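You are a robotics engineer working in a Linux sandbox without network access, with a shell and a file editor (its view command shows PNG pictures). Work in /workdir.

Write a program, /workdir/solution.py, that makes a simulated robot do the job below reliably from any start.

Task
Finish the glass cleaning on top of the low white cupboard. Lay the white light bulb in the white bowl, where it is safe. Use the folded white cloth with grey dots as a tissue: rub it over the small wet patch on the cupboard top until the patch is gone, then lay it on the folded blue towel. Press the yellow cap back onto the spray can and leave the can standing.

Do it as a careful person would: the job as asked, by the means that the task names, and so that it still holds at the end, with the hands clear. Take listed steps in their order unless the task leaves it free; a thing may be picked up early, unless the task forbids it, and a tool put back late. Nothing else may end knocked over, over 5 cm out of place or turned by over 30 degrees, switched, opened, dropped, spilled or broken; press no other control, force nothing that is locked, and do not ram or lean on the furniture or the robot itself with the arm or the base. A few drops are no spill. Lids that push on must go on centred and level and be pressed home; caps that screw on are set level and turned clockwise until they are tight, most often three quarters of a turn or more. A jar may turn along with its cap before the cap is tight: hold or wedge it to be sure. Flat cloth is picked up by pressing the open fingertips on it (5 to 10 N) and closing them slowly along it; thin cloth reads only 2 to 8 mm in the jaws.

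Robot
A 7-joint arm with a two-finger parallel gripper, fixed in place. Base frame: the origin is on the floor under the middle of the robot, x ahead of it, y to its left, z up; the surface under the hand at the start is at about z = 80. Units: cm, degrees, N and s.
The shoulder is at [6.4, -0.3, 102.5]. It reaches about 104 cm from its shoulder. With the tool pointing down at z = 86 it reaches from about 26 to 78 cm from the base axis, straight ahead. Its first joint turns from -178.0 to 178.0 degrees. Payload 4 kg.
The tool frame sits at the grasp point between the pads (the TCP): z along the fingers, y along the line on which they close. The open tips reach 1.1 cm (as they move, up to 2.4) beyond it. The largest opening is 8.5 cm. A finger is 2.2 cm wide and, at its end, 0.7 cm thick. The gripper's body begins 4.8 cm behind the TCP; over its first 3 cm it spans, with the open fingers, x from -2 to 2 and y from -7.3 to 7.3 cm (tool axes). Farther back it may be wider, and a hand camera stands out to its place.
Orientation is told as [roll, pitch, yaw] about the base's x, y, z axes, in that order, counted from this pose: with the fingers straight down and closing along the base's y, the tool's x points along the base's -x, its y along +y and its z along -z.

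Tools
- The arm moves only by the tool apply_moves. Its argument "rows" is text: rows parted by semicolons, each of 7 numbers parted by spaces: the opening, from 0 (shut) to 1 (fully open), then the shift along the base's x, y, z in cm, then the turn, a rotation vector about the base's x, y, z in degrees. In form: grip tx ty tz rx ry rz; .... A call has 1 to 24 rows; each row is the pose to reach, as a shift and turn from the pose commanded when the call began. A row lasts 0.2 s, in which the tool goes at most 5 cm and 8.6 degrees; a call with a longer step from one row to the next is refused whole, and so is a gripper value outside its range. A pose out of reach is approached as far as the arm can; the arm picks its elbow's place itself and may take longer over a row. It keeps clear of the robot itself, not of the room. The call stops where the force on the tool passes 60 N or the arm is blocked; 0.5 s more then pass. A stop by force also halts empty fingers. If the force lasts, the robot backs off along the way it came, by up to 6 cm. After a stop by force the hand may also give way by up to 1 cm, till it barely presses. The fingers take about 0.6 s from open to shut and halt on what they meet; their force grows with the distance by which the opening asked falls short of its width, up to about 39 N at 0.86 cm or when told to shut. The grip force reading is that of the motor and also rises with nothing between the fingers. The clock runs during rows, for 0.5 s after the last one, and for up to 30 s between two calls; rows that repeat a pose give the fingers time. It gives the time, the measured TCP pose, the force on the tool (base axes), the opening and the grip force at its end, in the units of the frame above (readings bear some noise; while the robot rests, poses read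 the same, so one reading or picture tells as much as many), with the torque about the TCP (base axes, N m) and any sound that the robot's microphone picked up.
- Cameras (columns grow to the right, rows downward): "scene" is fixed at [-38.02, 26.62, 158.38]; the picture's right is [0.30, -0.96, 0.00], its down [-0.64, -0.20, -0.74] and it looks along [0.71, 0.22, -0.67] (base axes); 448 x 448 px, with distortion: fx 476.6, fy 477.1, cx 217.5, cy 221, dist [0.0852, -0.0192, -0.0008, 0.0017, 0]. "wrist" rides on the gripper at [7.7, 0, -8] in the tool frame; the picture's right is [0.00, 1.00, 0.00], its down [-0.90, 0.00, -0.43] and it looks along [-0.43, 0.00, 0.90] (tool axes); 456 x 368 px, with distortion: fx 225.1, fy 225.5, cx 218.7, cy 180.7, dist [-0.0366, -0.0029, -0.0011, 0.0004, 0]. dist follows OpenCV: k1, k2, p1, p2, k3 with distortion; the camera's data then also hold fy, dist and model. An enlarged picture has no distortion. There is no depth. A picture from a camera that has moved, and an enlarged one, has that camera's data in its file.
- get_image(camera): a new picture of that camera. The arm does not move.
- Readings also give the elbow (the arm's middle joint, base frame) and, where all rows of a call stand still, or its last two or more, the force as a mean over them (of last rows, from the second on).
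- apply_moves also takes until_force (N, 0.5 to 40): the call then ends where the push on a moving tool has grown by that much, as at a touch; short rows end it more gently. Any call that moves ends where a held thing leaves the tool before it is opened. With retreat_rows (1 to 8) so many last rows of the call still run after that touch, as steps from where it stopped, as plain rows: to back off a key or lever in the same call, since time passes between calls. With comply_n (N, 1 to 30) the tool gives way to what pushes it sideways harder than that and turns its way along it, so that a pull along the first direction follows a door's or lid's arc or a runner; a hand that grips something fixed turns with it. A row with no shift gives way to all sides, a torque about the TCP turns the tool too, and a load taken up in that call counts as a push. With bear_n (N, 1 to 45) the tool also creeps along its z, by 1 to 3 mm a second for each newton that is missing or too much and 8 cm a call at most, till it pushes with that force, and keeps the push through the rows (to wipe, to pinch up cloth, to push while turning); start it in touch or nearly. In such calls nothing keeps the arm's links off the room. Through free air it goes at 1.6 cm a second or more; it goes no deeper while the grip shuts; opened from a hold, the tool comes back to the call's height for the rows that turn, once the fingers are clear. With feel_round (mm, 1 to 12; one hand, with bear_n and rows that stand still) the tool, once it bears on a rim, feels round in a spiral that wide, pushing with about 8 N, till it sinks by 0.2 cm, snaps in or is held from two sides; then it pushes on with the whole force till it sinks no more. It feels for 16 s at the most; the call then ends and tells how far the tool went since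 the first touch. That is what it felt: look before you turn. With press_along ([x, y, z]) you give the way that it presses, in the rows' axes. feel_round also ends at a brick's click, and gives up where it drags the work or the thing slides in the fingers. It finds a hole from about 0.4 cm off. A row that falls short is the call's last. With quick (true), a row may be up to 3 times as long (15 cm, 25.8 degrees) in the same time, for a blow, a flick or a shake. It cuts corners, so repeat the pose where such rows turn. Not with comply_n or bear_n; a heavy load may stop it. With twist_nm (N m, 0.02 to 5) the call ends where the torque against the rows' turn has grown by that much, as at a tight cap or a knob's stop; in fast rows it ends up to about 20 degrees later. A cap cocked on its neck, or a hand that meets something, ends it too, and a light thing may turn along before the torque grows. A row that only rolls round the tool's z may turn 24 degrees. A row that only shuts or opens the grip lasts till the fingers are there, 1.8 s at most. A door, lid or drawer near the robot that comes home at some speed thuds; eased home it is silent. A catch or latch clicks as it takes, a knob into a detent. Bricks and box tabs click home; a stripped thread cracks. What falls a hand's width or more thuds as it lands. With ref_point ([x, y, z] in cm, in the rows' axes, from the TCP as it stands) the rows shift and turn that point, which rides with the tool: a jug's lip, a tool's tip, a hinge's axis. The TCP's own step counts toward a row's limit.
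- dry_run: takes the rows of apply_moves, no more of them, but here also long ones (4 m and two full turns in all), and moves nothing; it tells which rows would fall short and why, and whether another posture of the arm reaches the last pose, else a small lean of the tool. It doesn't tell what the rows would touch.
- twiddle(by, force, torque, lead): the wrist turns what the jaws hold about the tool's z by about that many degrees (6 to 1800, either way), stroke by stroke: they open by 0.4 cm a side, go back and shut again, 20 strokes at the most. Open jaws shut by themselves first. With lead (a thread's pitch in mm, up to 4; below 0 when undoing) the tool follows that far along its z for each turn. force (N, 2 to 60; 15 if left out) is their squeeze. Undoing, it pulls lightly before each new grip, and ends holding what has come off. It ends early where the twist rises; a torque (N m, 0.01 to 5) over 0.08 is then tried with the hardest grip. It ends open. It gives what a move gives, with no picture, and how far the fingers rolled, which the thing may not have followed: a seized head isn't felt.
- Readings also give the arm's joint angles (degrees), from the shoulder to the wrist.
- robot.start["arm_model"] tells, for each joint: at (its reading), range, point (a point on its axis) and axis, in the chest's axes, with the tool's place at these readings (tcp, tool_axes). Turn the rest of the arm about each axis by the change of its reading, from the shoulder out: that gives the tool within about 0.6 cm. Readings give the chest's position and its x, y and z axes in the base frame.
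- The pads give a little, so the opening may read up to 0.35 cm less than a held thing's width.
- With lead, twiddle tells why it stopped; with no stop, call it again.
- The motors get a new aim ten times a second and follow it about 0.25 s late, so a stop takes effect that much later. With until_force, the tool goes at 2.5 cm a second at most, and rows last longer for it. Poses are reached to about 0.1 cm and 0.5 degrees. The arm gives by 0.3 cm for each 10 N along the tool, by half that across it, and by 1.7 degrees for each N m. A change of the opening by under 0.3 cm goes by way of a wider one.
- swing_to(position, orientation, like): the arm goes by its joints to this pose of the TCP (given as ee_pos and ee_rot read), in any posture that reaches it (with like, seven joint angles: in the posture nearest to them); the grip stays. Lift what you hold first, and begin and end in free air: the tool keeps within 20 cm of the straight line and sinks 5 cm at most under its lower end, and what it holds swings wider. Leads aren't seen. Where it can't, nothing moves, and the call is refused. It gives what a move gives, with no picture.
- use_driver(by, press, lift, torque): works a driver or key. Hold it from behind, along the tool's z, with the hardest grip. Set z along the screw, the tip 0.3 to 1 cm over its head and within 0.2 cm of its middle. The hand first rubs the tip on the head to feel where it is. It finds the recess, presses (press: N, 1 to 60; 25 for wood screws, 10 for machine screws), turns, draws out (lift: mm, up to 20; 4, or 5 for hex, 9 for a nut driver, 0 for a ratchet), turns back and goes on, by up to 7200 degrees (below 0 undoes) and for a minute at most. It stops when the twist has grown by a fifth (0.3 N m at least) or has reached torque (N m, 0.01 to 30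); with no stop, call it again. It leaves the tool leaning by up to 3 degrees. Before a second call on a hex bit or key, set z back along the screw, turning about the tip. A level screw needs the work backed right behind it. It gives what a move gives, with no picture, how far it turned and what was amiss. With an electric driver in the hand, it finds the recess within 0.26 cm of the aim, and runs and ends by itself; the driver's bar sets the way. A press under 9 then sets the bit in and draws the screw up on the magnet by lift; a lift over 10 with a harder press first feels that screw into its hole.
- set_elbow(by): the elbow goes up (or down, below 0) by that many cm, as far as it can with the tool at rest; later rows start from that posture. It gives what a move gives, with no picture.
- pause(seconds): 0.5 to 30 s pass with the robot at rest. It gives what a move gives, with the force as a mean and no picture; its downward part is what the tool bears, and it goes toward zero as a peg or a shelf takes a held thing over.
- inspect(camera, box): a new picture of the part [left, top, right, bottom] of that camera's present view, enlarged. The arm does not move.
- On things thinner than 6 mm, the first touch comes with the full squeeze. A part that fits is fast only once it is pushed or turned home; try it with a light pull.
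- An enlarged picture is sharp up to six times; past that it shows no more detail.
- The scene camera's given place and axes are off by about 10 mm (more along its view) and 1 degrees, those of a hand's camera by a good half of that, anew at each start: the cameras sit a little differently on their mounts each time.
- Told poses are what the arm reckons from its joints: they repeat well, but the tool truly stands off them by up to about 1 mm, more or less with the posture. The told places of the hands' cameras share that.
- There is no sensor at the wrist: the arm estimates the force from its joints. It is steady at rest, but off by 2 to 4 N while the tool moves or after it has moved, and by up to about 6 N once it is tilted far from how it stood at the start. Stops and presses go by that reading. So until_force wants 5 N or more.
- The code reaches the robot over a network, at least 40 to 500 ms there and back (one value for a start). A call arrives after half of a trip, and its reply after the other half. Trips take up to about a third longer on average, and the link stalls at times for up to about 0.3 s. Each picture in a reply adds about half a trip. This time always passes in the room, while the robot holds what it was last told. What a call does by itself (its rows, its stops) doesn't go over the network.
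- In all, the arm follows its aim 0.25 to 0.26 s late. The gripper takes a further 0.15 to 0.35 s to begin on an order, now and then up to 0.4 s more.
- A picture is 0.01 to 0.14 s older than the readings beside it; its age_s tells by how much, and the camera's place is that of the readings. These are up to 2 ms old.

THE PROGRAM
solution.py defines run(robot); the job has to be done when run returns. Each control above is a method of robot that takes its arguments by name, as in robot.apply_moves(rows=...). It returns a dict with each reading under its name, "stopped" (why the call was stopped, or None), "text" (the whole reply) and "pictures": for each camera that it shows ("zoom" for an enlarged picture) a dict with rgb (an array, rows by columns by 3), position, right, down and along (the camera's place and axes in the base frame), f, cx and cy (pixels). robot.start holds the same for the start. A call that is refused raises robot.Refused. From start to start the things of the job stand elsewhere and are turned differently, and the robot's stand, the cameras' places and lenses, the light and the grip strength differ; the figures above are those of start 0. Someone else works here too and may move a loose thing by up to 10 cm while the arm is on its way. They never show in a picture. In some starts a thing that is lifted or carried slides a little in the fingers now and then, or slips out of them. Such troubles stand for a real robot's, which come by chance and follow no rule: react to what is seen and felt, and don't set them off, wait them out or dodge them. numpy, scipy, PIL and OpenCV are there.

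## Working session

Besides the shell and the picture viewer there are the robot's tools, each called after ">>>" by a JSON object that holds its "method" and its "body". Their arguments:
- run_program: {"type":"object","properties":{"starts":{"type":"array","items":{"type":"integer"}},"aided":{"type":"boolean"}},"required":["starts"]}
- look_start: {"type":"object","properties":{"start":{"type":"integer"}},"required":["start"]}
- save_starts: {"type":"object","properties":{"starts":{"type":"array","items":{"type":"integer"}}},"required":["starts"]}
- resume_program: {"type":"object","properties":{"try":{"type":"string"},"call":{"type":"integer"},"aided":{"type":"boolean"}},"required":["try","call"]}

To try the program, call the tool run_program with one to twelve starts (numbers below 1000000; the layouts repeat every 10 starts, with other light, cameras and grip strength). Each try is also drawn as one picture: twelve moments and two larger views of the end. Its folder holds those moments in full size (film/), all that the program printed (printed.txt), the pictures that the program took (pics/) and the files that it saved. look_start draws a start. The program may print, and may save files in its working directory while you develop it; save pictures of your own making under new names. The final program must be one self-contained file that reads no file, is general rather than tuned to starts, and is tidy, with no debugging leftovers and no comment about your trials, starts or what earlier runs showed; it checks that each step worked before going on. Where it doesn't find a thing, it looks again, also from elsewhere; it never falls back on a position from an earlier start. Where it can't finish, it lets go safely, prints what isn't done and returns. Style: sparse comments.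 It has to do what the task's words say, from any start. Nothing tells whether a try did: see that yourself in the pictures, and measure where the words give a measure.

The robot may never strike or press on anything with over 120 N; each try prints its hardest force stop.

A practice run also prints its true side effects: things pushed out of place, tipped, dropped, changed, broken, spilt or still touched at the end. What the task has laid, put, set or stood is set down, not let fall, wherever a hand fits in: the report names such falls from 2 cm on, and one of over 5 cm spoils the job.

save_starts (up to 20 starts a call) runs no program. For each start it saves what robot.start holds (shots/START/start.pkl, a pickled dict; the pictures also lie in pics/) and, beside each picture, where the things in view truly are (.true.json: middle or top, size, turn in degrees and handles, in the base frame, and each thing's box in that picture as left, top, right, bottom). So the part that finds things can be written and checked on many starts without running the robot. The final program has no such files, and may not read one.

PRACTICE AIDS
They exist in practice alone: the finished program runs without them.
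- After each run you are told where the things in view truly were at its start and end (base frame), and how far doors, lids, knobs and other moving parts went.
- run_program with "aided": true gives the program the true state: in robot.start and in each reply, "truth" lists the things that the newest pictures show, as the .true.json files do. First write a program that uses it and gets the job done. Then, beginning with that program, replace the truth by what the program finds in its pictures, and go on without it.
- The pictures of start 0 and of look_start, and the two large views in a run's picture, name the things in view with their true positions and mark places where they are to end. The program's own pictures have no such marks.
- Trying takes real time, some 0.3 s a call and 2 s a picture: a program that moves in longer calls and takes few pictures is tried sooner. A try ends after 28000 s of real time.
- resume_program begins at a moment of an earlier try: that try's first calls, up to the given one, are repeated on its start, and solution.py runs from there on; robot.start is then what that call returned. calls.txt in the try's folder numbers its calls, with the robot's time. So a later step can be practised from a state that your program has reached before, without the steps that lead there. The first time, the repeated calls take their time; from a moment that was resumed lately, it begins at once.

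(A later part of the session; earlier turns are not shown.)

```bash
cd /workdir && ls && cat build_dev.sh build_final.sh && wc -l dev/*.py
```

```text
build_aided.sh
build_dev.sh
build_final.sh
dev
dev_bak1
dev_bak2
pics
runs
shots
solution.py
start0
tmp
cat dev/p1_base.py dev/p2a_view.py dev/p2b_mount.py dev/p2c_find.py dev/p3_plan.py dev/p4_job.py dev/spy.py > solution.py
cat dev/p1_base.py dev/p2a_view.py dev/p2b_mount.py dev/p2c_find.py dev/p3_plan.py dev/p4_job.py dev/p5_run.py > solution.py
    40 dev/aided.py
    42 dev/aided_job.py
    69 dev/core0.py
    28 dev/e1.py
    11 dev/e2.py
    18 dev/e3.py
    34 dev/e4.py
    11 dev/e5.py
    23 dev/e6.py
    17 dev/e7.py
    20 dev/e8.py
   190 dev/p1_base.py
   107 dev/p2a_view.py
    39 dev/p2b_mount.py
   190 dev/p2c_find.py
   238 dev/p3_plan.py
   684 dev/p4_job.py
     4 dev/p5_run.py
   895 dev/solution_aided_017.py
    71 dev/spy.py
    18 dev/x_cap.py
    12 dev/x_wall.py
  2761 total
```

```bash
cd /workdir && cat dev/p1_base.py dev/p2a_view.py dev/p2b_mount.py
```

```text
"""Finish the glass cleaning: bulb into the bowl, wipe the patch, cloth onto the towel, cap onto the can.

Lengths are in cm, angles in degrees, positions in the robot's base frame.
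"""
import copy
import heapq
import itertools
import re
from collections import namedtuple
from contextlib import suppress

import cv2
import numpy as np
from scipy import ndimage
from scipy.spatial.transform import Rotation

UP = np.array([0.0, 0.0, 1.0])
TOOL_DOWN = np.diag([-1.0, 1.0, -1.0])
CAMERA_AT = np.array([7.7, 0.0, -8.0])
OPEN, HIGH = 8.5, 112.0
WRIST_DOWN, WRIST_LEVEL = (0.0, 60.0, 0.0), (85.0, -75.0, 60.0)
# The outline of an open finger as the camera sees it: from, to, outward normal, number of points.
FINGER_EDGES = [((1.0, 4.55, 0.84), (1.0, 4.9, 0.84), (0, 0, 1), 8),
                ((0.7, 4.365, 1.0), (-0.6, 4.365, 1.0), (0, -1, 0), 8),
                ((-1.1, 4.385, 0.4), (-1.1, 4.385, -2.3), (0, -1, 0), 12),
                ((0.8, 5.71, -0.6), (0.8, 5.71, -2.5), (0, 1, 0), 10),
                ((1.1, 5.07, 0.8), (1.1, 5.07, 0.4), (0, 1, 0), 3)]
MAST, MAST_HEAD = np.array([-7.0, 17.5, 0.0]), np.array([-4.0, 17.5, 153.0])

# Sizes of the things. Profiles are (distance along the axis, radius).
TOP_Z, TOP_DEPTH, TOP_LENGTH = 80.0, 42.0, 80.0
GLOBE, BULB_SLOPE = 2.9, 14.0
BULB = np.array([(3.15, 0.0), (2.75, 1.15), (2.0, 2.15), (1.0, 2.76), (0.0, 2.9), (-1.0, 2.82), (-1.7, 2.6),
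                 (-2.8, 2.1), (-4.0, 1.7), (-5.0, 1.5), (-5.3, 1.3), (-7.1, 1.3), (-7.6, 0.0)])
BOWL = np.array([(1.1, 0.0), (1.15, 3.5), (2.2, 5.7), (3.7, 7.2), (5.6, 8.4), (8.0, 9.0)])
BOWL_RADIUS, BOWL_HEIGHT = 9.5, 8.0
CAN_RADIUS, CAN_HEIGHT, CAN_BAND, CAN_SEAT = 2.8, 19.5, (15.7, 16.35), 16.4
CAP_RADIUS, CAP_HEIGHT = 2.85, 5.2
CAP = [(-CAP_HEIGHT / 2, CAP_RADIUS), (CAP_HEIGHT / 2, CAP_RADIUS)]
CLOTH_HALF, CLOTH_THICK, CLOTH_HANG, CLOTH_GAP, DRAPE = 8.2, 2.0, 14.0, 7.0, 13.0
TOWEL_HALF, TOWEL_HEIGHT = np.array([12.0, 9.0]), 5.6


class Failure(Exception):
    pass


class Thing:
    """The bulb is at its globe's centre, the cap at its own; the others are at the middle of their foot."""

    def __init__(self, at, axis=UP):
        self.at, self.axis = np.array(at, float), np.array(axis, float)


def unit(v):
    v = np.asarray(v, float)
    return v / np.maximum(np.linalg.norm(v, axis=-1, keepdims=True), 1e-9)


def norm(v):
    return np.linalg.norm(v, axis=-1)


def heading(degrees):
    a = np.radians(degrees)
    return np.stack([np.cos(a), np.sin(a), np.zeros_like(a)], -1)


def bearing(v):
    return np.degrees(np.arctan2(v[..., 1], v[..., 0]))


def angle(a, b):
    return np.degrees(np.arccos(np.clip((unit(a) * unit(b)).sum(-1), -1, 1)))


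def at_height(p, z):
    p = np.array(p, float)
    p[..., 2] = z
    return p


def flat(v):
    return at_height(v, 0.0)


def turn(axis, degrees):
    return Rotation.from_rotvec(np.asarray(axis) * np.radians(np.asarray(degrees))[..., None]).as_matrix()


def leaning(toward, tilt, spin=0.0):
    """Tool axes with the fingers tilted from the vertical toward a bearing, the camera on that side."""
    toward, tilt, spin = np.broadcast_arrays(toward, tilt, spin)
    return turn(heading(toward - 90.0), tilt) @ turn(UP, toward + 180.0 + spin) @ TOOL_DOWN


def grid(*axes):
    return np.array(list(itertools.product(*axes)), float).T


def between(start, goal, fractions):
    (p, rot), (q, end) = start, goal
    f = np.asarray(fractions, float)[:, None]
    swing = Rotation.from_matrix(end @ rot.T).as_rotvec()
    return p + f * (q - p), Rotation.from_rotvec(f * swing).as_matrix() @ rot


def angle_between(rot, other):
    return np.degrees(Rotation.from_matrix(rot @ other.T).magnitude())


def trace(poses, step, degrees):
    """Evenly spaced poses along the straight legs between the given ones, without the first."""
    legs = []
    for a, b in zip(poses, poses[1:]):
        n = max(1, int(np.ceil(max(norm(b[0] - a[0]) / step, angle_between(a[1], b[1]) / degrees))))
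        legs.append(between(a, b, np.arange(1, n + 1) / n))
    return np.concatenate([leg[0] for leg in legs]), np.concatenate([leg[1] for leg in legs])


def cross_axes(axis):
    helper = np.where(np.abs(axis[..., 2:]) < 0.9, UP, [1.0, 0.0, 0.0])
    first = unit(np.cross(helper, axis))
    return first, np.cross(axis, first)


def ring(count):
    return heading(np.arange(count) * 360.0 / count)


def disc(radius, count):
    return radius * np.sqrt((np.arange(count)[:, None] + 0.5) / count) * heading(137.5 * np.arange(count))


def rectangle(half, per_side):
    """Points along the sides of a rectangle, and their outward normals."""
    normals = np.repeat(ring(4), per_side, 0)
    along = np.tile(np.linspace(-1.0, 1.0, per_side), 4)[:, None] * np.cross(UP, normals)
    return (normals + along) * [half[0], half[1], 0.0], normals


def askew(degrees):
    """The smallest turn that does the same to a square."""
    return (degrees + 45.0) % 90.0 - 45.0


def lifts(*heights):
    return [(height * UP, 0.0, 0.0) for height in heights]


def fallen_bearings(cap, step):
    """Bearings at these steps from a lying cap's axis; all round one that is upside down."""
    return bearing(cap.axis) + np.arange(0.0, 360.0, step if abs(cap.axis[2]) < 0.5 else 15.0)


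def revolved(centre, axis, profile, count=10):
    a, b = cross_axes(axis)
    round_ = ring(count)[:, :2] @ np.array([a, b])
    return np.concatenate([centre + s * axis + r * round_ for s, r in profile])


def finger_reach(width):
    """How far the fingertips stand beyond the TCP at this opening."""
    return -3.3 + np.sqrt(5.7 ** 2 - (width / 2 - 0.6) ** 2)


def finger_boxes(width):
    y, tip = width / 2, finger_reach(width)
    return [((-1.1, 1.1), (y, y + 0.7), (tip - 3.8, tip)),
            ((-0.8, 0.8), (y + 0.7, y + 1.3), (tip - 3.8, tip - 0.7)),
            ((-1.7, 1.7), (y, y + 1.9), (tip - 5.2, tip - 3.8)),
            ((-1.9, 1.9), (min(y, 1.0), y + 3.05), (tip - 6.5, tip - 4.7))]


def hand_points(width):
    """Points on the outside of the gripper, its camera and the wrist, in the tool frame."""
    boxes = finger_boxes(width)
    boxes[3] = (boxes[3][0], (width / 2 + 0.5, boxes[3][1][1]), boxes[3][2])
    boxes += [((-2.0, 2.0), (0.0, 4.0), (-10.0, -4.8)),
              ((-1.0, 1.0), (4.0, max(6.3, width / 2 + 3.0)), (-9.8, -6.0)),
              ((6.2, 9.7), (0.0, 1.5), (-11.8, -8.0)),
              ((3.5, 7.6), (0.0, 4.7), (-16.5, -13.2)),
              ((-5.5, -3.2), (0.0, 2.0), (-12.0, -8.2))]
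    points = []
    for box in boxes:
        sides = [np.linspace(lo, hi, int(np.ceil((hi - lo) / 2.3)) + 1) for lo, hi in box]
        half = grid(*sides).T
        points += [half, half * [1, -1, 1]]
    wrist = [(-z, 3.9 if z < 22 else 5.0) for z in np.arange(10.0, 36.0, 2.5)]
    return np.concatenate(points + [revolved(np.zeros(3), UP, wrist, 12)])


def blur(image, sigma):
    return cv2.GaussianBlur(image, (0, 0), sigma)


def dottedness(light, scale):
    """How thickly grey spots on white, a cm wide at this many pixels to the cm, lie round each pixel."""
    smooth = blur(light, 0.4 * scale)
    xx, xy, yy = (cv2.Sobel(smooth, -1, 2 - k, k) * scale ** 2 / 4 for k in range(3))
    hollow = (xx + yy) / 2 - np.hypot((xx - yy) / 2, xy)
    return blur(np.clip(hollow / 0.04 - 0.5, 0, 1) * (ndimage.minimum_filter(light, int(3 * scale)) > 0.4), scale)


def grain(light):
    """The direction of the edges round each pixel, as the cosine and sine of twice its angle, times its clearness."""
    x, y = cv2.Sobel(light, -1, 1, 0) / 8, cv2.Sobel(light, -1, 0, 1) / 8
    power = x * x + y * y
    power = blur(power, 1.2) + 2.0 * np.median(power) + 1e-5
    return blur(x * x - y * y, 1.2) / power, blur(2 * x * y, 1.2) / power


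class View:
    """A picture of the wrist camera, white-balanced and split into the qualities that tell the things apart."""

    def __init__(self, picture, arm):
        self.picture, self.tool, self.width = picture, arm.pose, arm.width
        rgb = blur(picture["rgb"].astype(np.float32), 0.7)
        rgb /= np.median(rgb[rgb[..., 2] >= np.median(rgb[..., 2])], 0) + 1e-3
        light, scale = rgb.mean(2), float(picture["f"] / (picture["position"][2] - TOP_Z))
        real, imaginary = grain(light)
        self.raw = {"light": light, "warm": rgb[..., 0] - rgb[..., 2], "dotted": dottedness(light, scale),
                    "grain": real, "slant": imaginary}
        self.channels = self.raw
        self.remount(np.zeros(6))

    def remount(self, mount):
        """Corrects the camera's place by a shift and a turn about the TCP, both in the tool frame."""
        at, rot = self.tool
        twist = Rotation.from_rotvec(rot @ mount[3:], degrees=True).as_matrix()
        self.at = at + twist @ (self.picture["position"] - at) + rot @ mount[:3]
        self.axes = np.array([self.picture[side] for side in ("right", "down", "along")]) @ twist.T

    def hide(self, solid):
        """Takes what lies within the outline of these points out of sight."""
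        mask = np.zeros(self.raw["light"].shape, np.uint8)
        cv2.fillConvexPoly(mask, cv2.convexHull(self.pixels(solid).astype(np.int32)), 1)
        hidden = cv2.dilate(mask, np.ones((7, 7))) > 0
        self.channels = {name: np.where(hidden, np.float32("nan"), image) for name, image in self.channels.items()}

    def hide_fingers(self):
        for box, side in itertools.product(finger_boxes(self.width), (1, -1)):
            self.hide(self.tool[0] + (grid(*box).T * [1, side, 1]) @ self.tool[1].T)

    def pixels(self, p):
        picture = self.picture
        x, y, z = np.moveaxis(((p - self.at) @ self.axes.T).astype(np.float32), -1, 0)
        x, y = (np.clip(part / np.maximum(z, 0.1), -1.8, 1.8) for part in (x, y))
        k1, k2, p1, p2, k3 = map(float, picture.get("dist", np.zeros(5)))
        r2 = x * x + y * y
        scale = 1 + r2 * (k1 + r2 * (k2 + r2 * k3)) + 2 * p1 * y + 2 * p2 * x
        return np.stack([picture["cx"] + picture["f"] * (x * scale + p2 * r2),
                         picture["cy"] + picture.get("fy", picture["f"]) * (y * scale + p1 * r2)], -1)

    def sample(self, channel, p):
        """The channel where these points show; NaN where they are out of sight."""
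        px = self.pixels(p).astype(np.float32)
        values = cv2.remap(self.channels[channel], px.reshape(-1, px.shape[-2], 2), None, cv2.INTER_LINEAR,
                           borderValue=np.nan)
        return values.reshape(px.shape[:-1])

    def shows(self, p):
        return np.isfinite(self.sample("light", p[None])[0])

    def exceeds(self, channel, points, others, contrast):
        """From -1 to 1: how clearly the channel is higher at the points than at the others."""
        return np.tanh((self.sample(channel, points) - self.sample(channel, others)) / contrast)

    def edge(self, channel, points, offsets, contrast):
        return self.exceeds(channel, points - offsets, points + offsets, contrast)

    def outline(self, points, normals):
        """From -1 to 1: how clearly an edge or a line of any shade runs through the points, across their normals."""
        across = unit(self.pixels(points + 0.2 * normals) - self.pixels(points))
        x, y = across[..., 0], across[..., 1]
        return self.sample("grain", points) * (x * x - y * y) + self.sample("slant", points) * 2 * x * y


def agreement(evidence, share=0.7):
    """The mean of what is in sight, lessened where that is under the given share."""
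    return np.nansum(evidence, -1) / np.maximum(np.isfinite(evidence).sum(-1), share * evidence.shape[-1])


def best_of(score, trials, reach, count=1):
    scores = [score(part, reach) for part in np.array_split(trials, len(trials) // 2000 + 1)]
    return trials[np.argsort(-np.concatenate(scores))[:count]]


def climb(score, guess, spread, reaches, count=100):
    """Raises score(trials, reach) by drawing trials round the best ones, looking ever closer at the edges."""
    rng = np.random.default_rng(0)
    mean, shape = np.array(guess, float), np.diag(np.square(spread))
    for reach in reaches:
        best = best_of(score, np.vstack([mean, rng.multivariate_normal(mean, shape, count)]), reach, count // 8)
        shape = 0.3 * shape + 0.7 * (best - mean).T @ (best - mean) / len(best)
        mean = best.mean(0)
    return mean, score(mean[None], reaches[-1])[0]


def find_mount(views):
    """How the camera sits on the hand, from the outline of the open fingers, which is the same in all views."""
    view = copy.copy(views[0])
    view.channels = {"light": np.max([other.raw["light"] for other in views], 0)}
    view.remount(np.zeros(6))
    points = np.concatenate([np.linspace(a, b, count) for a, b, _, count in FINGER_EDGES])
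    normals = np.concatenate([[normal] * count for _, _, normal, count in FINGER_EDGES])
    points, normals = (np.concatenate([half, half * [1, -1, 1]]) for half in (points, normals))
    at, rot = view.tool

    def score(mounts, reach):
        seen = (points - mounts[:, None, :3]) @ Rotation.from_rotvec(mounts[:, 3:], degrees=True).as_matrix()
        evidence = -view.edge("light", at + seen @ rot.T, reach * normals @ rot.T, 0.7)
        return agreement(evidence, 1.0) - 0.0015 * (mounts[:, 3:] ** 2).sum(1)

    guess, = best_of(score, grid(*[np.arange(-2.0, 2.1, 0.25)] * 3, [0], [0], [0]).T, 0.2)
    return climb(score, guess, [0.2] * 3 + [0.6] * 3, [0.2] * 3 + [0.12] * 4 + [0.08] * 14, 400)[0]


def find_top(views, shoulder):
    """The light top round the blue towel, from its outline. Trials are its angle and the shoulder's u and v."""
    half = np.array([TOP_DEPTH, TOP_LENGTH, 0.0]) / 2
    outline, normals = rectangle(half, 14)

    def score(trials, reach):
        axes = np.swapaxes(turn(UP, trials[:, 0]), 1, 2)
        points = at_height(shoulder + (outline + half - np.pad(trials[:, None, 1:], [(0, 0), (0, 0), (0, 1)])) @ axes, TOP_Z)
        return agreement(np.hstack([view.edge("light", points, reach * normals @ axes, 0.15) for view in views]), 0.5)

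    spots = at_height(shoulder + disc(90.0, 2000), TOP_Z)
    blue = np.max([agreement(blue_signs(view, spots[:, None], UP, 0.0)) for view in views], 0)
    towel = spots[np.argmax(blue)] - shoulder
    trials = grid(bearing(towel) + np.arange(-75.0, 76.0, 3.0), np.arange(-45.0, -8.0, 1.5), np.arange(0.0, 81.0, 2.0)).T
    trials = trials[(np.abs((towel @ turn(UP, trials[:, 0]))[:, :2] + trials[:, 1:] - half[:2]) < half[:2] - 2.0).all(1)]
    fits = [climb(score, guess, [1.5, 1.0, 1.5], [1.2] * 3 + [0.8] * 3 + [0.5] * 6) for guess in best_of(score, trials, 1.5, 6)]
    (turned, u, v), quality = max(fits, key=lambda fit: fit[1])
    return Top(shoulder - u * heading(turned) - v * heading(turned + 90.0), turned), quality * (blue.max() > 0.6)
```

```bash
cd /workdir && cat dev/p2c_find.py
```

```text
# Each of the following gives the evidence for a thing at each of several places, turned along the axis beside it.

def turned_along(points, axis):
    return points[:, :1] * axis + points[:, 1:2] * np.cross(UP, axis)


def ridge(view, points, offsets, contrast):
    return np.mean([view.exceeds("light", points, points + side * offsets, contrast) for side in (1, -1)], 0)


def blue_signs(view, at, axis, reach):
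    return np.tanh(-view.sample("warm", at + disc(7.5, 30) + 4.0 * UP) / 0.15)


def towel_signs(view, at, axis, reach):
    outline, normals = (turned_along(part, axis) for part in rectangle([11.0, 8.15], 9))
    return -view.edge("warm", at + outline + 4.0 * UP, (0.3 + reach) * normals, 0.15)


def cap_signs(view, at, axis, reach):
    """The cap shows its far edge at its top and its near edge at its foot."""
    outline = at + 2.72 * ring(24)
    far = ((outline - view.at) * ring(24)).sum(-1, keepdims=True) > 0
    return view.edge("warm", outline + np.where(far, 2.55, -2.55) * UP, (0.1 + reach) * ring(24), 0.2)


def lying_cap_signs(view, at, axis, reach):
    """Its two flanks, and of each end the half of the rim that stands against the top."""
    side = unit(np.cross(axis, at - view.at))
    near, arc = np.cross(axis, side), heading(np.linspace(-70.0, 70.0, 6))
    signs = []
    for way in (1, -1):
        end = at + way * 2.58 * axis
        facing = np.sign(((view.at - end) * way * axis).sum(-1, keepdims=True))
        rim = end + 2.78 * (arc[:, 1:2] * side - facing * arc[:, :1] * near)
        flank = at + np.linspace(-2.1, 2.1, 6)[:, None] * axis + way * 2.78 * side
        signs += [view.edge("warm", rim, way * (0.1 + reach) * axis, 0.2),
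                  view.edge("warm", flank, way * (0.1 + reach) * side, 0.2)]
    return np.concatenate(signs, -1)


def band_signs(view, at, axis, reach):
    """The yellow bands at the can's foot and shoulder, on the side toward the camera."""
    near = heading(bearing(view.at - at) + np.linspace(-80.0, 80.0, 11))
    wall = at + CAN_RADIUS * near
    foot = view.exceeds("warm", wall + 1.2 * UP - 0.3 * reach * near, wall + reach * near, 0.15)
    band = [view.exceeds("warm", wall + 16.1 * UP, wall + 16.1 * UP + side * (0.4 + reach) * (near - UP), 0.15)
            for side in (1, -1)]
    return np.concatenate([foot, np.minimum(*band)], -1)


def valve_signs(view, at, axis, reach):
    """From above: the dark groove between the white nozzle and the bright rim round it."""
    groove = at + 1.22 * ring(16) + 18.3 * UP
    rim = view.exceeds("light", groove + (0.2 + 0.3 * reach) * ring(16), groove, 0.25)
    nozzle = view.exceeds("light", at + 0.45 * ring(16) + 19.3 * UP, groove, 0.25)
    return np.minimum(rim, nozzle)


def bowl_signs(view, at, axis, reach):
    """The light rim, and the dark ring round the floor."""
    rim = ridge(view, at + 9.33 * ring(48) + 8.25 * UP, (0.2 + reach) * ring(48), 0.05)
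    return np.concatenate([rim, -ridge(view, at + 3.85 * ring(12) + 1.1 * UP, 0.7 * ring(12), 0.05)], -1)


def pattern_signs(view, at, axis, reach):
    return view.sample("dotted", at + disc(7.5, 40) + CLOTH_THICK * UP)


def cloth_signs(view, at, axis, reach):
    """The grey dots, the edges of the upper layer and the lower one, which stands out on one side."""
    at, axis = at + CLOTH_THICK * UP, axis @ turn(UP, 2.7).T
    lattice = 2.77 * grid(np.arange(-2.5, 3.0), np.arange(-2.0, 3.0), [0.0]).T + [-0.15, 1.1, 0.0]
    dots, inward = at + turned_along(lattice, axis), -np.sign(lattice[:, :1]) * axis
    darker = [view.exceeds("light", dots + 1.38 * side, dots, 0.05)
              for side in (inward, np.cross(UP, axis), np.cross(axis, UP))]
    outline, normals = rectangle([7.7, 7.2], 7)
    outline = np.vstack([outline + [0.05, 0.7, 0.0], np.linspace([-2.0, -7.3, -1.0], [5.5, -8.4, -1.0], 7)])
    edges = view.outline(at + turned_along(outline, axis), turned_along(np.vstack([normals, normals[-7:]]), axis))
    return np.concatenate([np.min(darker, 0), edges], -1)


def glass_edge(view, points, normals, reach):
    """Glass has a thin light rim with a shade outside it."""
    return (view.outline(points, normals) + view.edge("light", points, (0.05 + 0.4 * reach) * normals, 0.05)) / 2


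def globe_signs(view, at, axis, reach):
    first, second = cross_axes(unit(at - view.at))
    normals = ring(20)[:, :1] * first + ring(20)[:, 1:2] * second
    return glass_edge(view, at + (GLOBE + 0.13) * normals, normals, reach)


def bulb_signs(view, at, axis, reach):
    """The outline of the glass, and the thread, which is darker than the neck."""
    sight = unit(at - view.at)
    side = unit(np.cross(axis, sight))
    arc = heading(np.linspace(-90.0, 90.0, 15))
    dome = arc[:, :1] * np.cross(sight, side) + arc[:, 1:2] * side
    along = np.tile(np.linspace(-0.8, -4.7, 7), 2)[:, None]
    flank = np.repeat([1.0, -1.0], 7)[:, None] * side
    neck = at + along * axis + (np.interp(along, *BULB[::-1].T) + 0.17) * flank
    thread = at + np.tile(np.linspace(-6.1, -7.1, 7), 2)[:, None] * axis + 0.95 * flank
    return np.concatenate([glass_edge(view, at + (GLOBE + 0.13) * dome + 0.2 * arc[:, :1] ** 2 * axis, dome, reach),
                           glass_edge(view, neck, flank - 0.25 * axis, reach),
                           (view.exceeds("light", thread + 2.3 * axis, thread, 0.1)
                            + view.outline(thread + 0.35 * flank, flank)) / 2], -1)


def wet_signs(view, at, axis, reach):
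    """Water makes the top darker and bluer."""
    inner, outer = at + 1.6 * ring(16), at + 4.0 * ring(16)
    return np.minimum(view.exceeds("warm", outer, inner, 0.02), view.exceeds("light", outer, inner, 0.08))


# A rough test goes first for things that have a front. Share: how much of the thing has to be in sight.
Finder = namedtuple("Finder", "name signs rough step share least")
FINDERS = [Finder("cap", cap_signs, None, 0.6, 0.8, 0.6),
           Finder("can", band_signs, None, 0.5, 0.65, 0.55),
           Finder("cloth", cloth_signs, pattern_signs, 0.6, 0.85, 0.5),
           Finder("towel", towel_signs, blue_signs, 1.5, 0.8, 0.6),
           Finder("bulb", bulb_signs, globe_signs, 0.4, 1.0, 0.62),
           Finder("bowl", bowl_signs, None, 0.5, 0.6, 0.36),
           Finder("patch", wet_signs, None, 0.6, 0.9, 0.7)]
VALVE = Finder("can", valve_signs, None, 0.2, 1.0, 0.72)
TOWEL_CORNER = Finder("towel", towel_signs, None, 0.8, 0.35, 0.55)


def hull(name, thing):
    """Points round a thing, within whose outline it hides what is behind it."""
    if name in ("towel", "cloth"):
        half, height = (TOWEL_HALF - 0.5, 4.5) if name == "towel" else ([7.6, 7.6], CLOTH_THICK)
        foot = thing.at + turned_along(rectangle(half, 3)[0], thing.axis)
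        return np.concatenate([foot, foot + height * UP])
    profile = {"cap": CAP, "bulb": BULB, "bowl": BOWL,
               "can": [(0.0, CAN_RADIUS), (CAN_SEAT, CAN_RADIUS), (CAN_HEIGHT, 1.0)]}[name]
    return revolved(thing.at, thing.axis if name in ("cap", "bulb") else UP, profile, 16)


def locate(view, world, finder, near=None, within=14.0):
    """Where the view best agrees with a thing, anywhere on the top or near where it was; and how well it does."""
    def score(trials, reach, signs=finder.signs):
        at, axis = world.resting(finder.name, trials)
        return agreement(signs(view, at[:, None], axis[:, None], reach), finder.share)

    step = finder.step
    trials = world.top.place(*grid(np.arange(1.0, TOP_DEPTH - 1.0, step), np.arange(1.0, TOP_LENGTH - 1.0, step)), 0.0)
    if near:
        trials = at_height(trials[norm(trials - flat(near.at)) < within], bearing(near.axis))
    if finder.rough:
        spots = best_of(lambda trials, reach: score(trials, reach, finder.rough), trials, step, 250)
        trials = (spots[:, None] + np.outer(np.arange(0.0, 360.0, 6.0), UP)).reshape(-1, 3)
    spread = np.array([step, step, 6.0 if finder.rough else 0.0]) / 2
    jitter = spread * np.random.default_rng(0).uniform(-1, 1, (12, 3))
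    trials = (best_of(score, trials, step, 100)[:, None] + jitter).reshape(-1, 3)
    trial, quality = climb(score, best_of(score, trials, 0.7 * step)[0], spread, step * np.linspace(0.7, 0.3, 7))
    at, axis = world.resting(finder.name, trial[None])
    return Thing(at[0], axis[0]), quality


def locate_lying_cap(views, near, bearings):
    """The cap on its side, near this place and one of these bearings; and how well the views agree with that."""
    def score(trials, reach):
        at, axis = at_height(trials, near[2] + 0.2)[:, None], heading(trials[:, 2])[:, None]
        return agreement(np.hstack([lying_cap_signs(view, at, axis, reach) for view in views]))

    shifts = grid(*[np.arange(-1.2, 1.3, 0.3)] * 2, [-10.0, 0.0, 10.0]).T
    guesses = [best_of(score, at_height(near, turned) + shifts, 0.15)[0] for turned in bearings]
    fits = [climb(score, guess, [0.2, 0.2, 4.0], np.linspace(0.15, 0.0, 7)) for guess in guesses]
    trial, quality = max(fits, key=lambda fit: fit[1])
    return Thing(at_height(trial, near[2] + 0.2), heading(trial[2])), quality


def locate_held_cap(view, guess):
    """The centre of the level cap between the fingers, from the size and place of its outline."""
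    def score(centres, reach):
        return agreement(cap_signs(view, centres[:, None], UP, reach - 0.1), 1.0)

    return climb(score, guess, [0.4, 0.4, 0.4], [0.8, 0.6, 0.5, 0.4, 0.3, 0.2] + [0.12] * 6)


def wettest(view, patch):
    """The spot round the patch that is the bluest against the dry top, and by how much; NaN if it is out of sight."""
    spots = patch.at + disc(4.5, 150)
    dry = np.nanmedian(view.sample("warm", patch.at + 5.5 * ring(40)))
    tint = dry - view.sample("warm", spots[:, None] + disc(0.5, 12)).mean(1)
    tint[np.isnan(tint) & (norm(spots - patch.at) > 3.0)] = 0.0
    return Thing(spots[np.argmax(tint)]), tint.max()
```

```bash
cd /workdir && cat dev/p3_plan.py
```

```text
class Top:
    """The cupboard top: u runs from the front edge to the wall, v from the right end to the left."""

    def __init__(self, corner, angle):
        self.corner, self.angle = flat(corner), angle
        self.axes = np.array([heading(angle), heading(angle + 90.0), UP])

    def place(self, u, v, z=TOP_Z):
        return self.corner + np.stack(np.broadcast_arrays(u, v, z), -1) @ self.axes

    def local(self, p):
        return (p - self.corner) @ self.axes.T

    def margin(self, p):
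        u, v = self.local(p)[..., 0], self.local(p)[..., 1]
        return np.minimum(np.minimum(u, TOP_DEPTH - u), np.minimum(v, TOP_LENGTH - v))


def outside(*excess):
    """Signed distance from a box or a cylinder, given how far a point exceeds each of its bounds."""
    excess = np.stack(excess)
    return np.sqrt((np.maximum(excess, 0) ** 2).sum(0)) + np.minimum(excess.max(0), 0)


def distance_to(name, thing, p):
    d = p - thing.at
    r, z = norm(d[..., :2]), p[..., 2] - TOP_Z
    if name == "can":
        return outside(r - CAN_RADIUS, z - CAN_HEIGHT)
    if name == "cap":
        along = d @ thing.axis
        return outside(norm(d - along[..., None] * thing.axis) - CAP_RADIUS, np.abs(along) - CAP_HEIGHT / 2)
    if name == "bulb":
        along = np.clip(d @ thing.axis, -6.3, 0.0)
        return norm(d - along[..., None] * thing.axis) - np.interp(along, [-6.3, -4.0, 0.0], [1.4, 1.6, GLOBE])
    if name == "bowl":
        fine = np.linspace(0, len(BOWL) - 1, 21)
        wall = np.stack([np.interp(fine, np.arange(len(BOWL)), column) for column in BOWL.T], -1)
        gap = outside(r - BOWL_RADIUS, z - BOWL_HEIGHT)
        hollow = (r < BOWL[-1, 1]) & (z < 16) & (z > np.interp(r, BOWL[:, 1], BOWL[:, 0]))
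        gap[hollow] = np.hypot(z[hollow, None] - wall[:, 0], r[hollow, None] - wall[:, 1]).min(-1)
        return gap
    half, height = (TOWEL_HALF, TOWEL_HEIGHT) if name == "towel" else ((CLOTH_HALF, CLOTH_HALF), CLOTH_THICK)
    across = np.cross(UP, thing.axis)
    return outside(np.abs(d @ thing.axis) - half[0], np.abs(d @ across) - half[1], z - height)


class World:
    """Where things were last seen, and how near a pose of the hand comes to them."""

    def __init__(self, start):
        model = start["arm_model"]
        joints = np.array(model["point"]) + start["chest position"]
        self.shoulder = joints[1]
        self.upper_arm, self.forearm = norm(joints[3] - joints[1]), norm(joints[5] - joints[3])
        self.hand = norm(np.array(model["tcp"]) - model["point"][5])
        self.top = None
        self.things = {}
        self.rng = np.random.default_rng(0)

    def outward(self, p):
        return bearing(p - self.shoulder)

    def resting(self, name, trials):
        """The place and axis that a thing has when it rests at each (x, y, bearing), on whatever is there."""
        at, axis = at_height(trials, TOP_Z), heading(trials[:, 2])

        def over(other, within):
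            return other in self.things and norm(flat(at - self.things[other].at)) < within

        if name in ("cloth", "bulb", "cap"):
            at[:, 2] += TOWEL_HEIGHT * over("towel", 9.0)
        if name == "cap":
            at[:, 2] += CAP_HEIGHT / 2 + CAN_SEAT * over("can", 2.5)
            return at, 0.0 * axis + UP
        if name == "bulb":
            in_bowl = over("bowl", 7.0)
            at[:, 2] += GLOBE + 1.1 * in_bowl
            axis = unit(axis + np.outer(np.tan(np.radians(BULB_SLOPE - 8.0 * in_bowl)), UP))
        return at, axis

    def gaps(self, at, rot, shape, skip=()):
        """The least distance from each obstacle, for each of several poses."""
        p = at[:, None] + shape @ np.swapaxes(rot, 1, 2)
        gaps = {"robot": outside(norm((p - self.shoulder)[..., :2]) - 10.0, p[..., 2] - 110.0)}
        if self.top is None:
            gaps["top"] = p[..., 2] - TOP_Z - CAN_HEIGHT
        else:
            u, v, z = np.moveaxis(self.top.local(p), -1, 0)
            middle = np.abs(v - TOP_LENGTH / 2)
            gaps["top"] = outside(-u, middle - TOP_LENGTH / 2, z - TOP_Z)
            gaps["handles"] = outside(-u - 4.0, middle - 8.0, z - TOP_Z + 5.0)
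            gaps["wall"] = np.minimum(TOP_DEPTH + 1.0 - u, TOP_LENGTH + 16.0 - v)
            gaps["rack"] = outside(-u, v + 2.0, z - TOP_Z - 4.0)
            for name, thing in self.things.items():
                if name not in skip and name != "patch":
                    gaps[name] = distance_to(name, thing, p)
        return {name: gap.min(1) for name, gap in gaps.items() if name not in skip}

    def clearance(self, at, rot, shape, skip=()):
        return np.min(list(self.gaps(at, rot, shape, skip).values()), 0)

    def spare(self, at, rot):
        """Room left, roughly in cm, in the arm's reach, in its wrist joints and from the mast, with the elbow up."""
        fingers = rot[..., 2]
        wrist = at - self.hand * fingers
        length, along = norm(wrist - self.shoulder), unit(wrist - self.shoulder)
        lift = unit(UP - along * along[..., 2:])
        cosine = np.clip((self.forearm ** 2 + length ** 2 - self.upper_arm ** 2) / (2 * self.forearm * length), -1, 1)
        forearm = along * cosine[..., None] - lift * np.sqrt(1 - cosine ** 2)[..., None]
        elbow, hinge = wrist - self.forearm * forearm, unit(np.cross(fingers, forearm))
        twist, bend, roll = angle(hinge, np.cross(along, lift)), angle(forearm, fingers), angle(hinge, rot[..., 1])
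        links = np.array([a + part * (b - a) for a, b in ((self.shoulder, elbow), (elbow, wrist), (wrist, at))
                          for part in (0.25, 0.5, 0.75, 1.0)])
        head = np.maximum(np.abs(links - MAST_HEAD) - [0.0, 4.5, 0.0], 0)
        return np.min([self.upper_arm + self.forearm - 1.0 - length, length - 26.5,
                       norm(flat(wrist - self.shoulder)) - 15.0,
                       norm(flat(links - MAST)).min(0) - 9.5, norm(head).min(0) - 13.5,
                       (112.0 - bend) / 4, (bend - 10.0) / 4, (150.0 - roll) / 4, (150.0 - twist) / 4], 0)

    def route(self, start, goal, shape, skip, keep_low, room):
        """A short clear way from one pose to another, by a search over scattered way points; None if none is found."""
        ends = np.array([start[0], goal[0]]), np.array([start[1], goal[1]])
        end_gaps = self.gaps(*ends, shape, skip)
        least_spare = min(0.5, self.spare(*ends).min() - 0.3)

        def clear(at, rot):
            slack = 0.15 * norm(at[:, None] - ends[0]) - 0.15
            gaps = self.gaps(at, rot, shape, skip)
            fine = [gaps[name] >= np.minimum(room, (end_gaps[name] + slack).min(1)) for name in gaps]
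            return np.all(fine, 0) & (self.spare(at, rot) >= least_spare)

        def passable(a, b):
            at, rot = trace([a, b], 2.0, 7.0)
            return all(clear(at[k::3], rot[k::3]).all() for k in range(min(3, len(at))))

        if passable(start, goal):
            return [start, goal]
        rng = self.rng
        part = rng.uniform(-0.4, 1.4, 700).clip(0, 1)
        at, rot = between(start, goal, part)
        at += rng.uniform([-1, -1, -0.1], [1, 1, 1], at.shape) * rng.choice([5.0, 10.0, 17.0, 28.0], (len(at), 1))
        keep = np.flatnonzero(clear(at, rot))[:200]
        poses = [start, goal, *zip(at[keep], rot[keep])]
        at = np.array([pose[0] for pose in poses])
        cost = norm(at[:, None] - at) + 0.5 * keep_low * np.abs(at[:, None, 2] - at[:, 2]) + 2.0
        queue, reached = [(0.0, 0.0, [0])], set()
        for _ in range(900):
            while queue and queue[0][2][-1] in reached:
                heapq.heappop(queue)
            if not queue:
                break
            _, spent, path = heapq.heappop(queue)
            last = path[-1]
            if last and not passable(poses[path[-2]], poses[last]):
                continue
            if last == 1:
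                return [poses[k] for k in path]
            reached.add(last)
            for k, total in enumerate(spent + cost[last]):
                detour = 0.02 * cost[last, k] ** 2 * (k != 1)
                heapq.heappush(queue, (total + detour + 1.5 * cost[k, 1] * (k != 1), total, path + [k]))
        return None


class Arm:
    def __init__(self, robot):
        self.robot = robot
        self.opening = 1.0
        self.load = None
        self.heard = ""
        self.take(robot.start)

    def take(self, reply):
        self.joints = reply["joint angles"]
        self.at = np.array(reply["ee_pos"], float)
        self.rot = Rotation.from_euler("xyz", reply["ee_rot"], degrees=True).as_matrix() @ TOOL_DOWN
        self.width = reply["gripper_width"]
        self.heard += str(reply.get("heard") or "")
        if self.load is not None and self.width < self.opening * OPEN + 0.35:
            self.load = None
            raise Failure("it slipped out of the fingers")
        return reply["stopped"] or ""

    @property
    def pose(self):
        return self.at, self.rot

    def send(self, at, rot, openings=None, **options):
        """Passes through the given poses; returns why the robot stopped, if it did."""
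        openings = np.full(len(at), self.opening) if openings is None else openings
        origin, done = self.pose, 0
        for _ in range(len(at) // 24 + 8):
            part = slice(done, done + 24)
            shifts = flat(at[part] - origin[0]) if "bear_n" in options else at[part] - origin[0]
            turns = Rotation.from_matrix(rot[part] @ origin[1].T).as_rotvec(degrees=True)
            rows = np.column_stack([openings[part], shifts, turns])
            text = "; ".join(" ".join(f"{value:.3f}" for value in row) for row in rows)
            self.opening = float(rows[-1, 0])
            stopped = self.take(self.robot.apply_moves(rows=text, **options))
            if "left the tool" in stopped:
                origin, done = self.pose, done + int(re.search(r"row (\d+)", stopped + " row 1")[1]) - 1
            elif stopped or done + 24 >= len(at):
                break
            else:
                origin, done = (at[part][-1], rot[part][-1]), done + 24
        return stopped

    def follow(self, poses, step=2.0, **options):
        at, rot = trace([self.pose, *poses], step, 7.0)
        return self.send(np.concatenate([at, at[-1:]]), np.concatenate([rot, rot[-1:]]), **options)

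    def line(self, at, rot=None, step=2.0, **options):
        return self.follow([(at, self.rot if rot is None else rot)], step, **options)

    def stay(self, rows, openings=None, **options):
        return self.send(np.array([self.at] * rows), np.array([self.rot] * rows), openings, **options)

    def grip(self, width, rows=1):
        self.load = None
        openings = np.linspace(self.opening, np.clip(width / OPEN, 0, 1), rows + 1)[1:]
        self.stay(rows + 1, np.append(openings, openings[-1]))

    def swing(self, at, rot, like):
        orientation = Rotation.from_matrix(rot @ TOOL_DOWN.T).as_euler("xyz", degrees=True)
        self.take(self.robot.swing_to(position=at.tolist(), orientation=orientation.tolist(), like=like))

    def raise_elbow(self):
        self.take(self.robot.set_elbow(by=30.0))

    def reaches(self, at, rot, within=1.0):
        return norm(self.at - at) < within and angle_between(self.rot, rot) < 4.0

    def wound_up(self):
        _, _, swivel, _, twist, bend, roll = self.joints
        return bend < 0 or max(abs(swivel), abs(twist), abs(roll)) > 120
```

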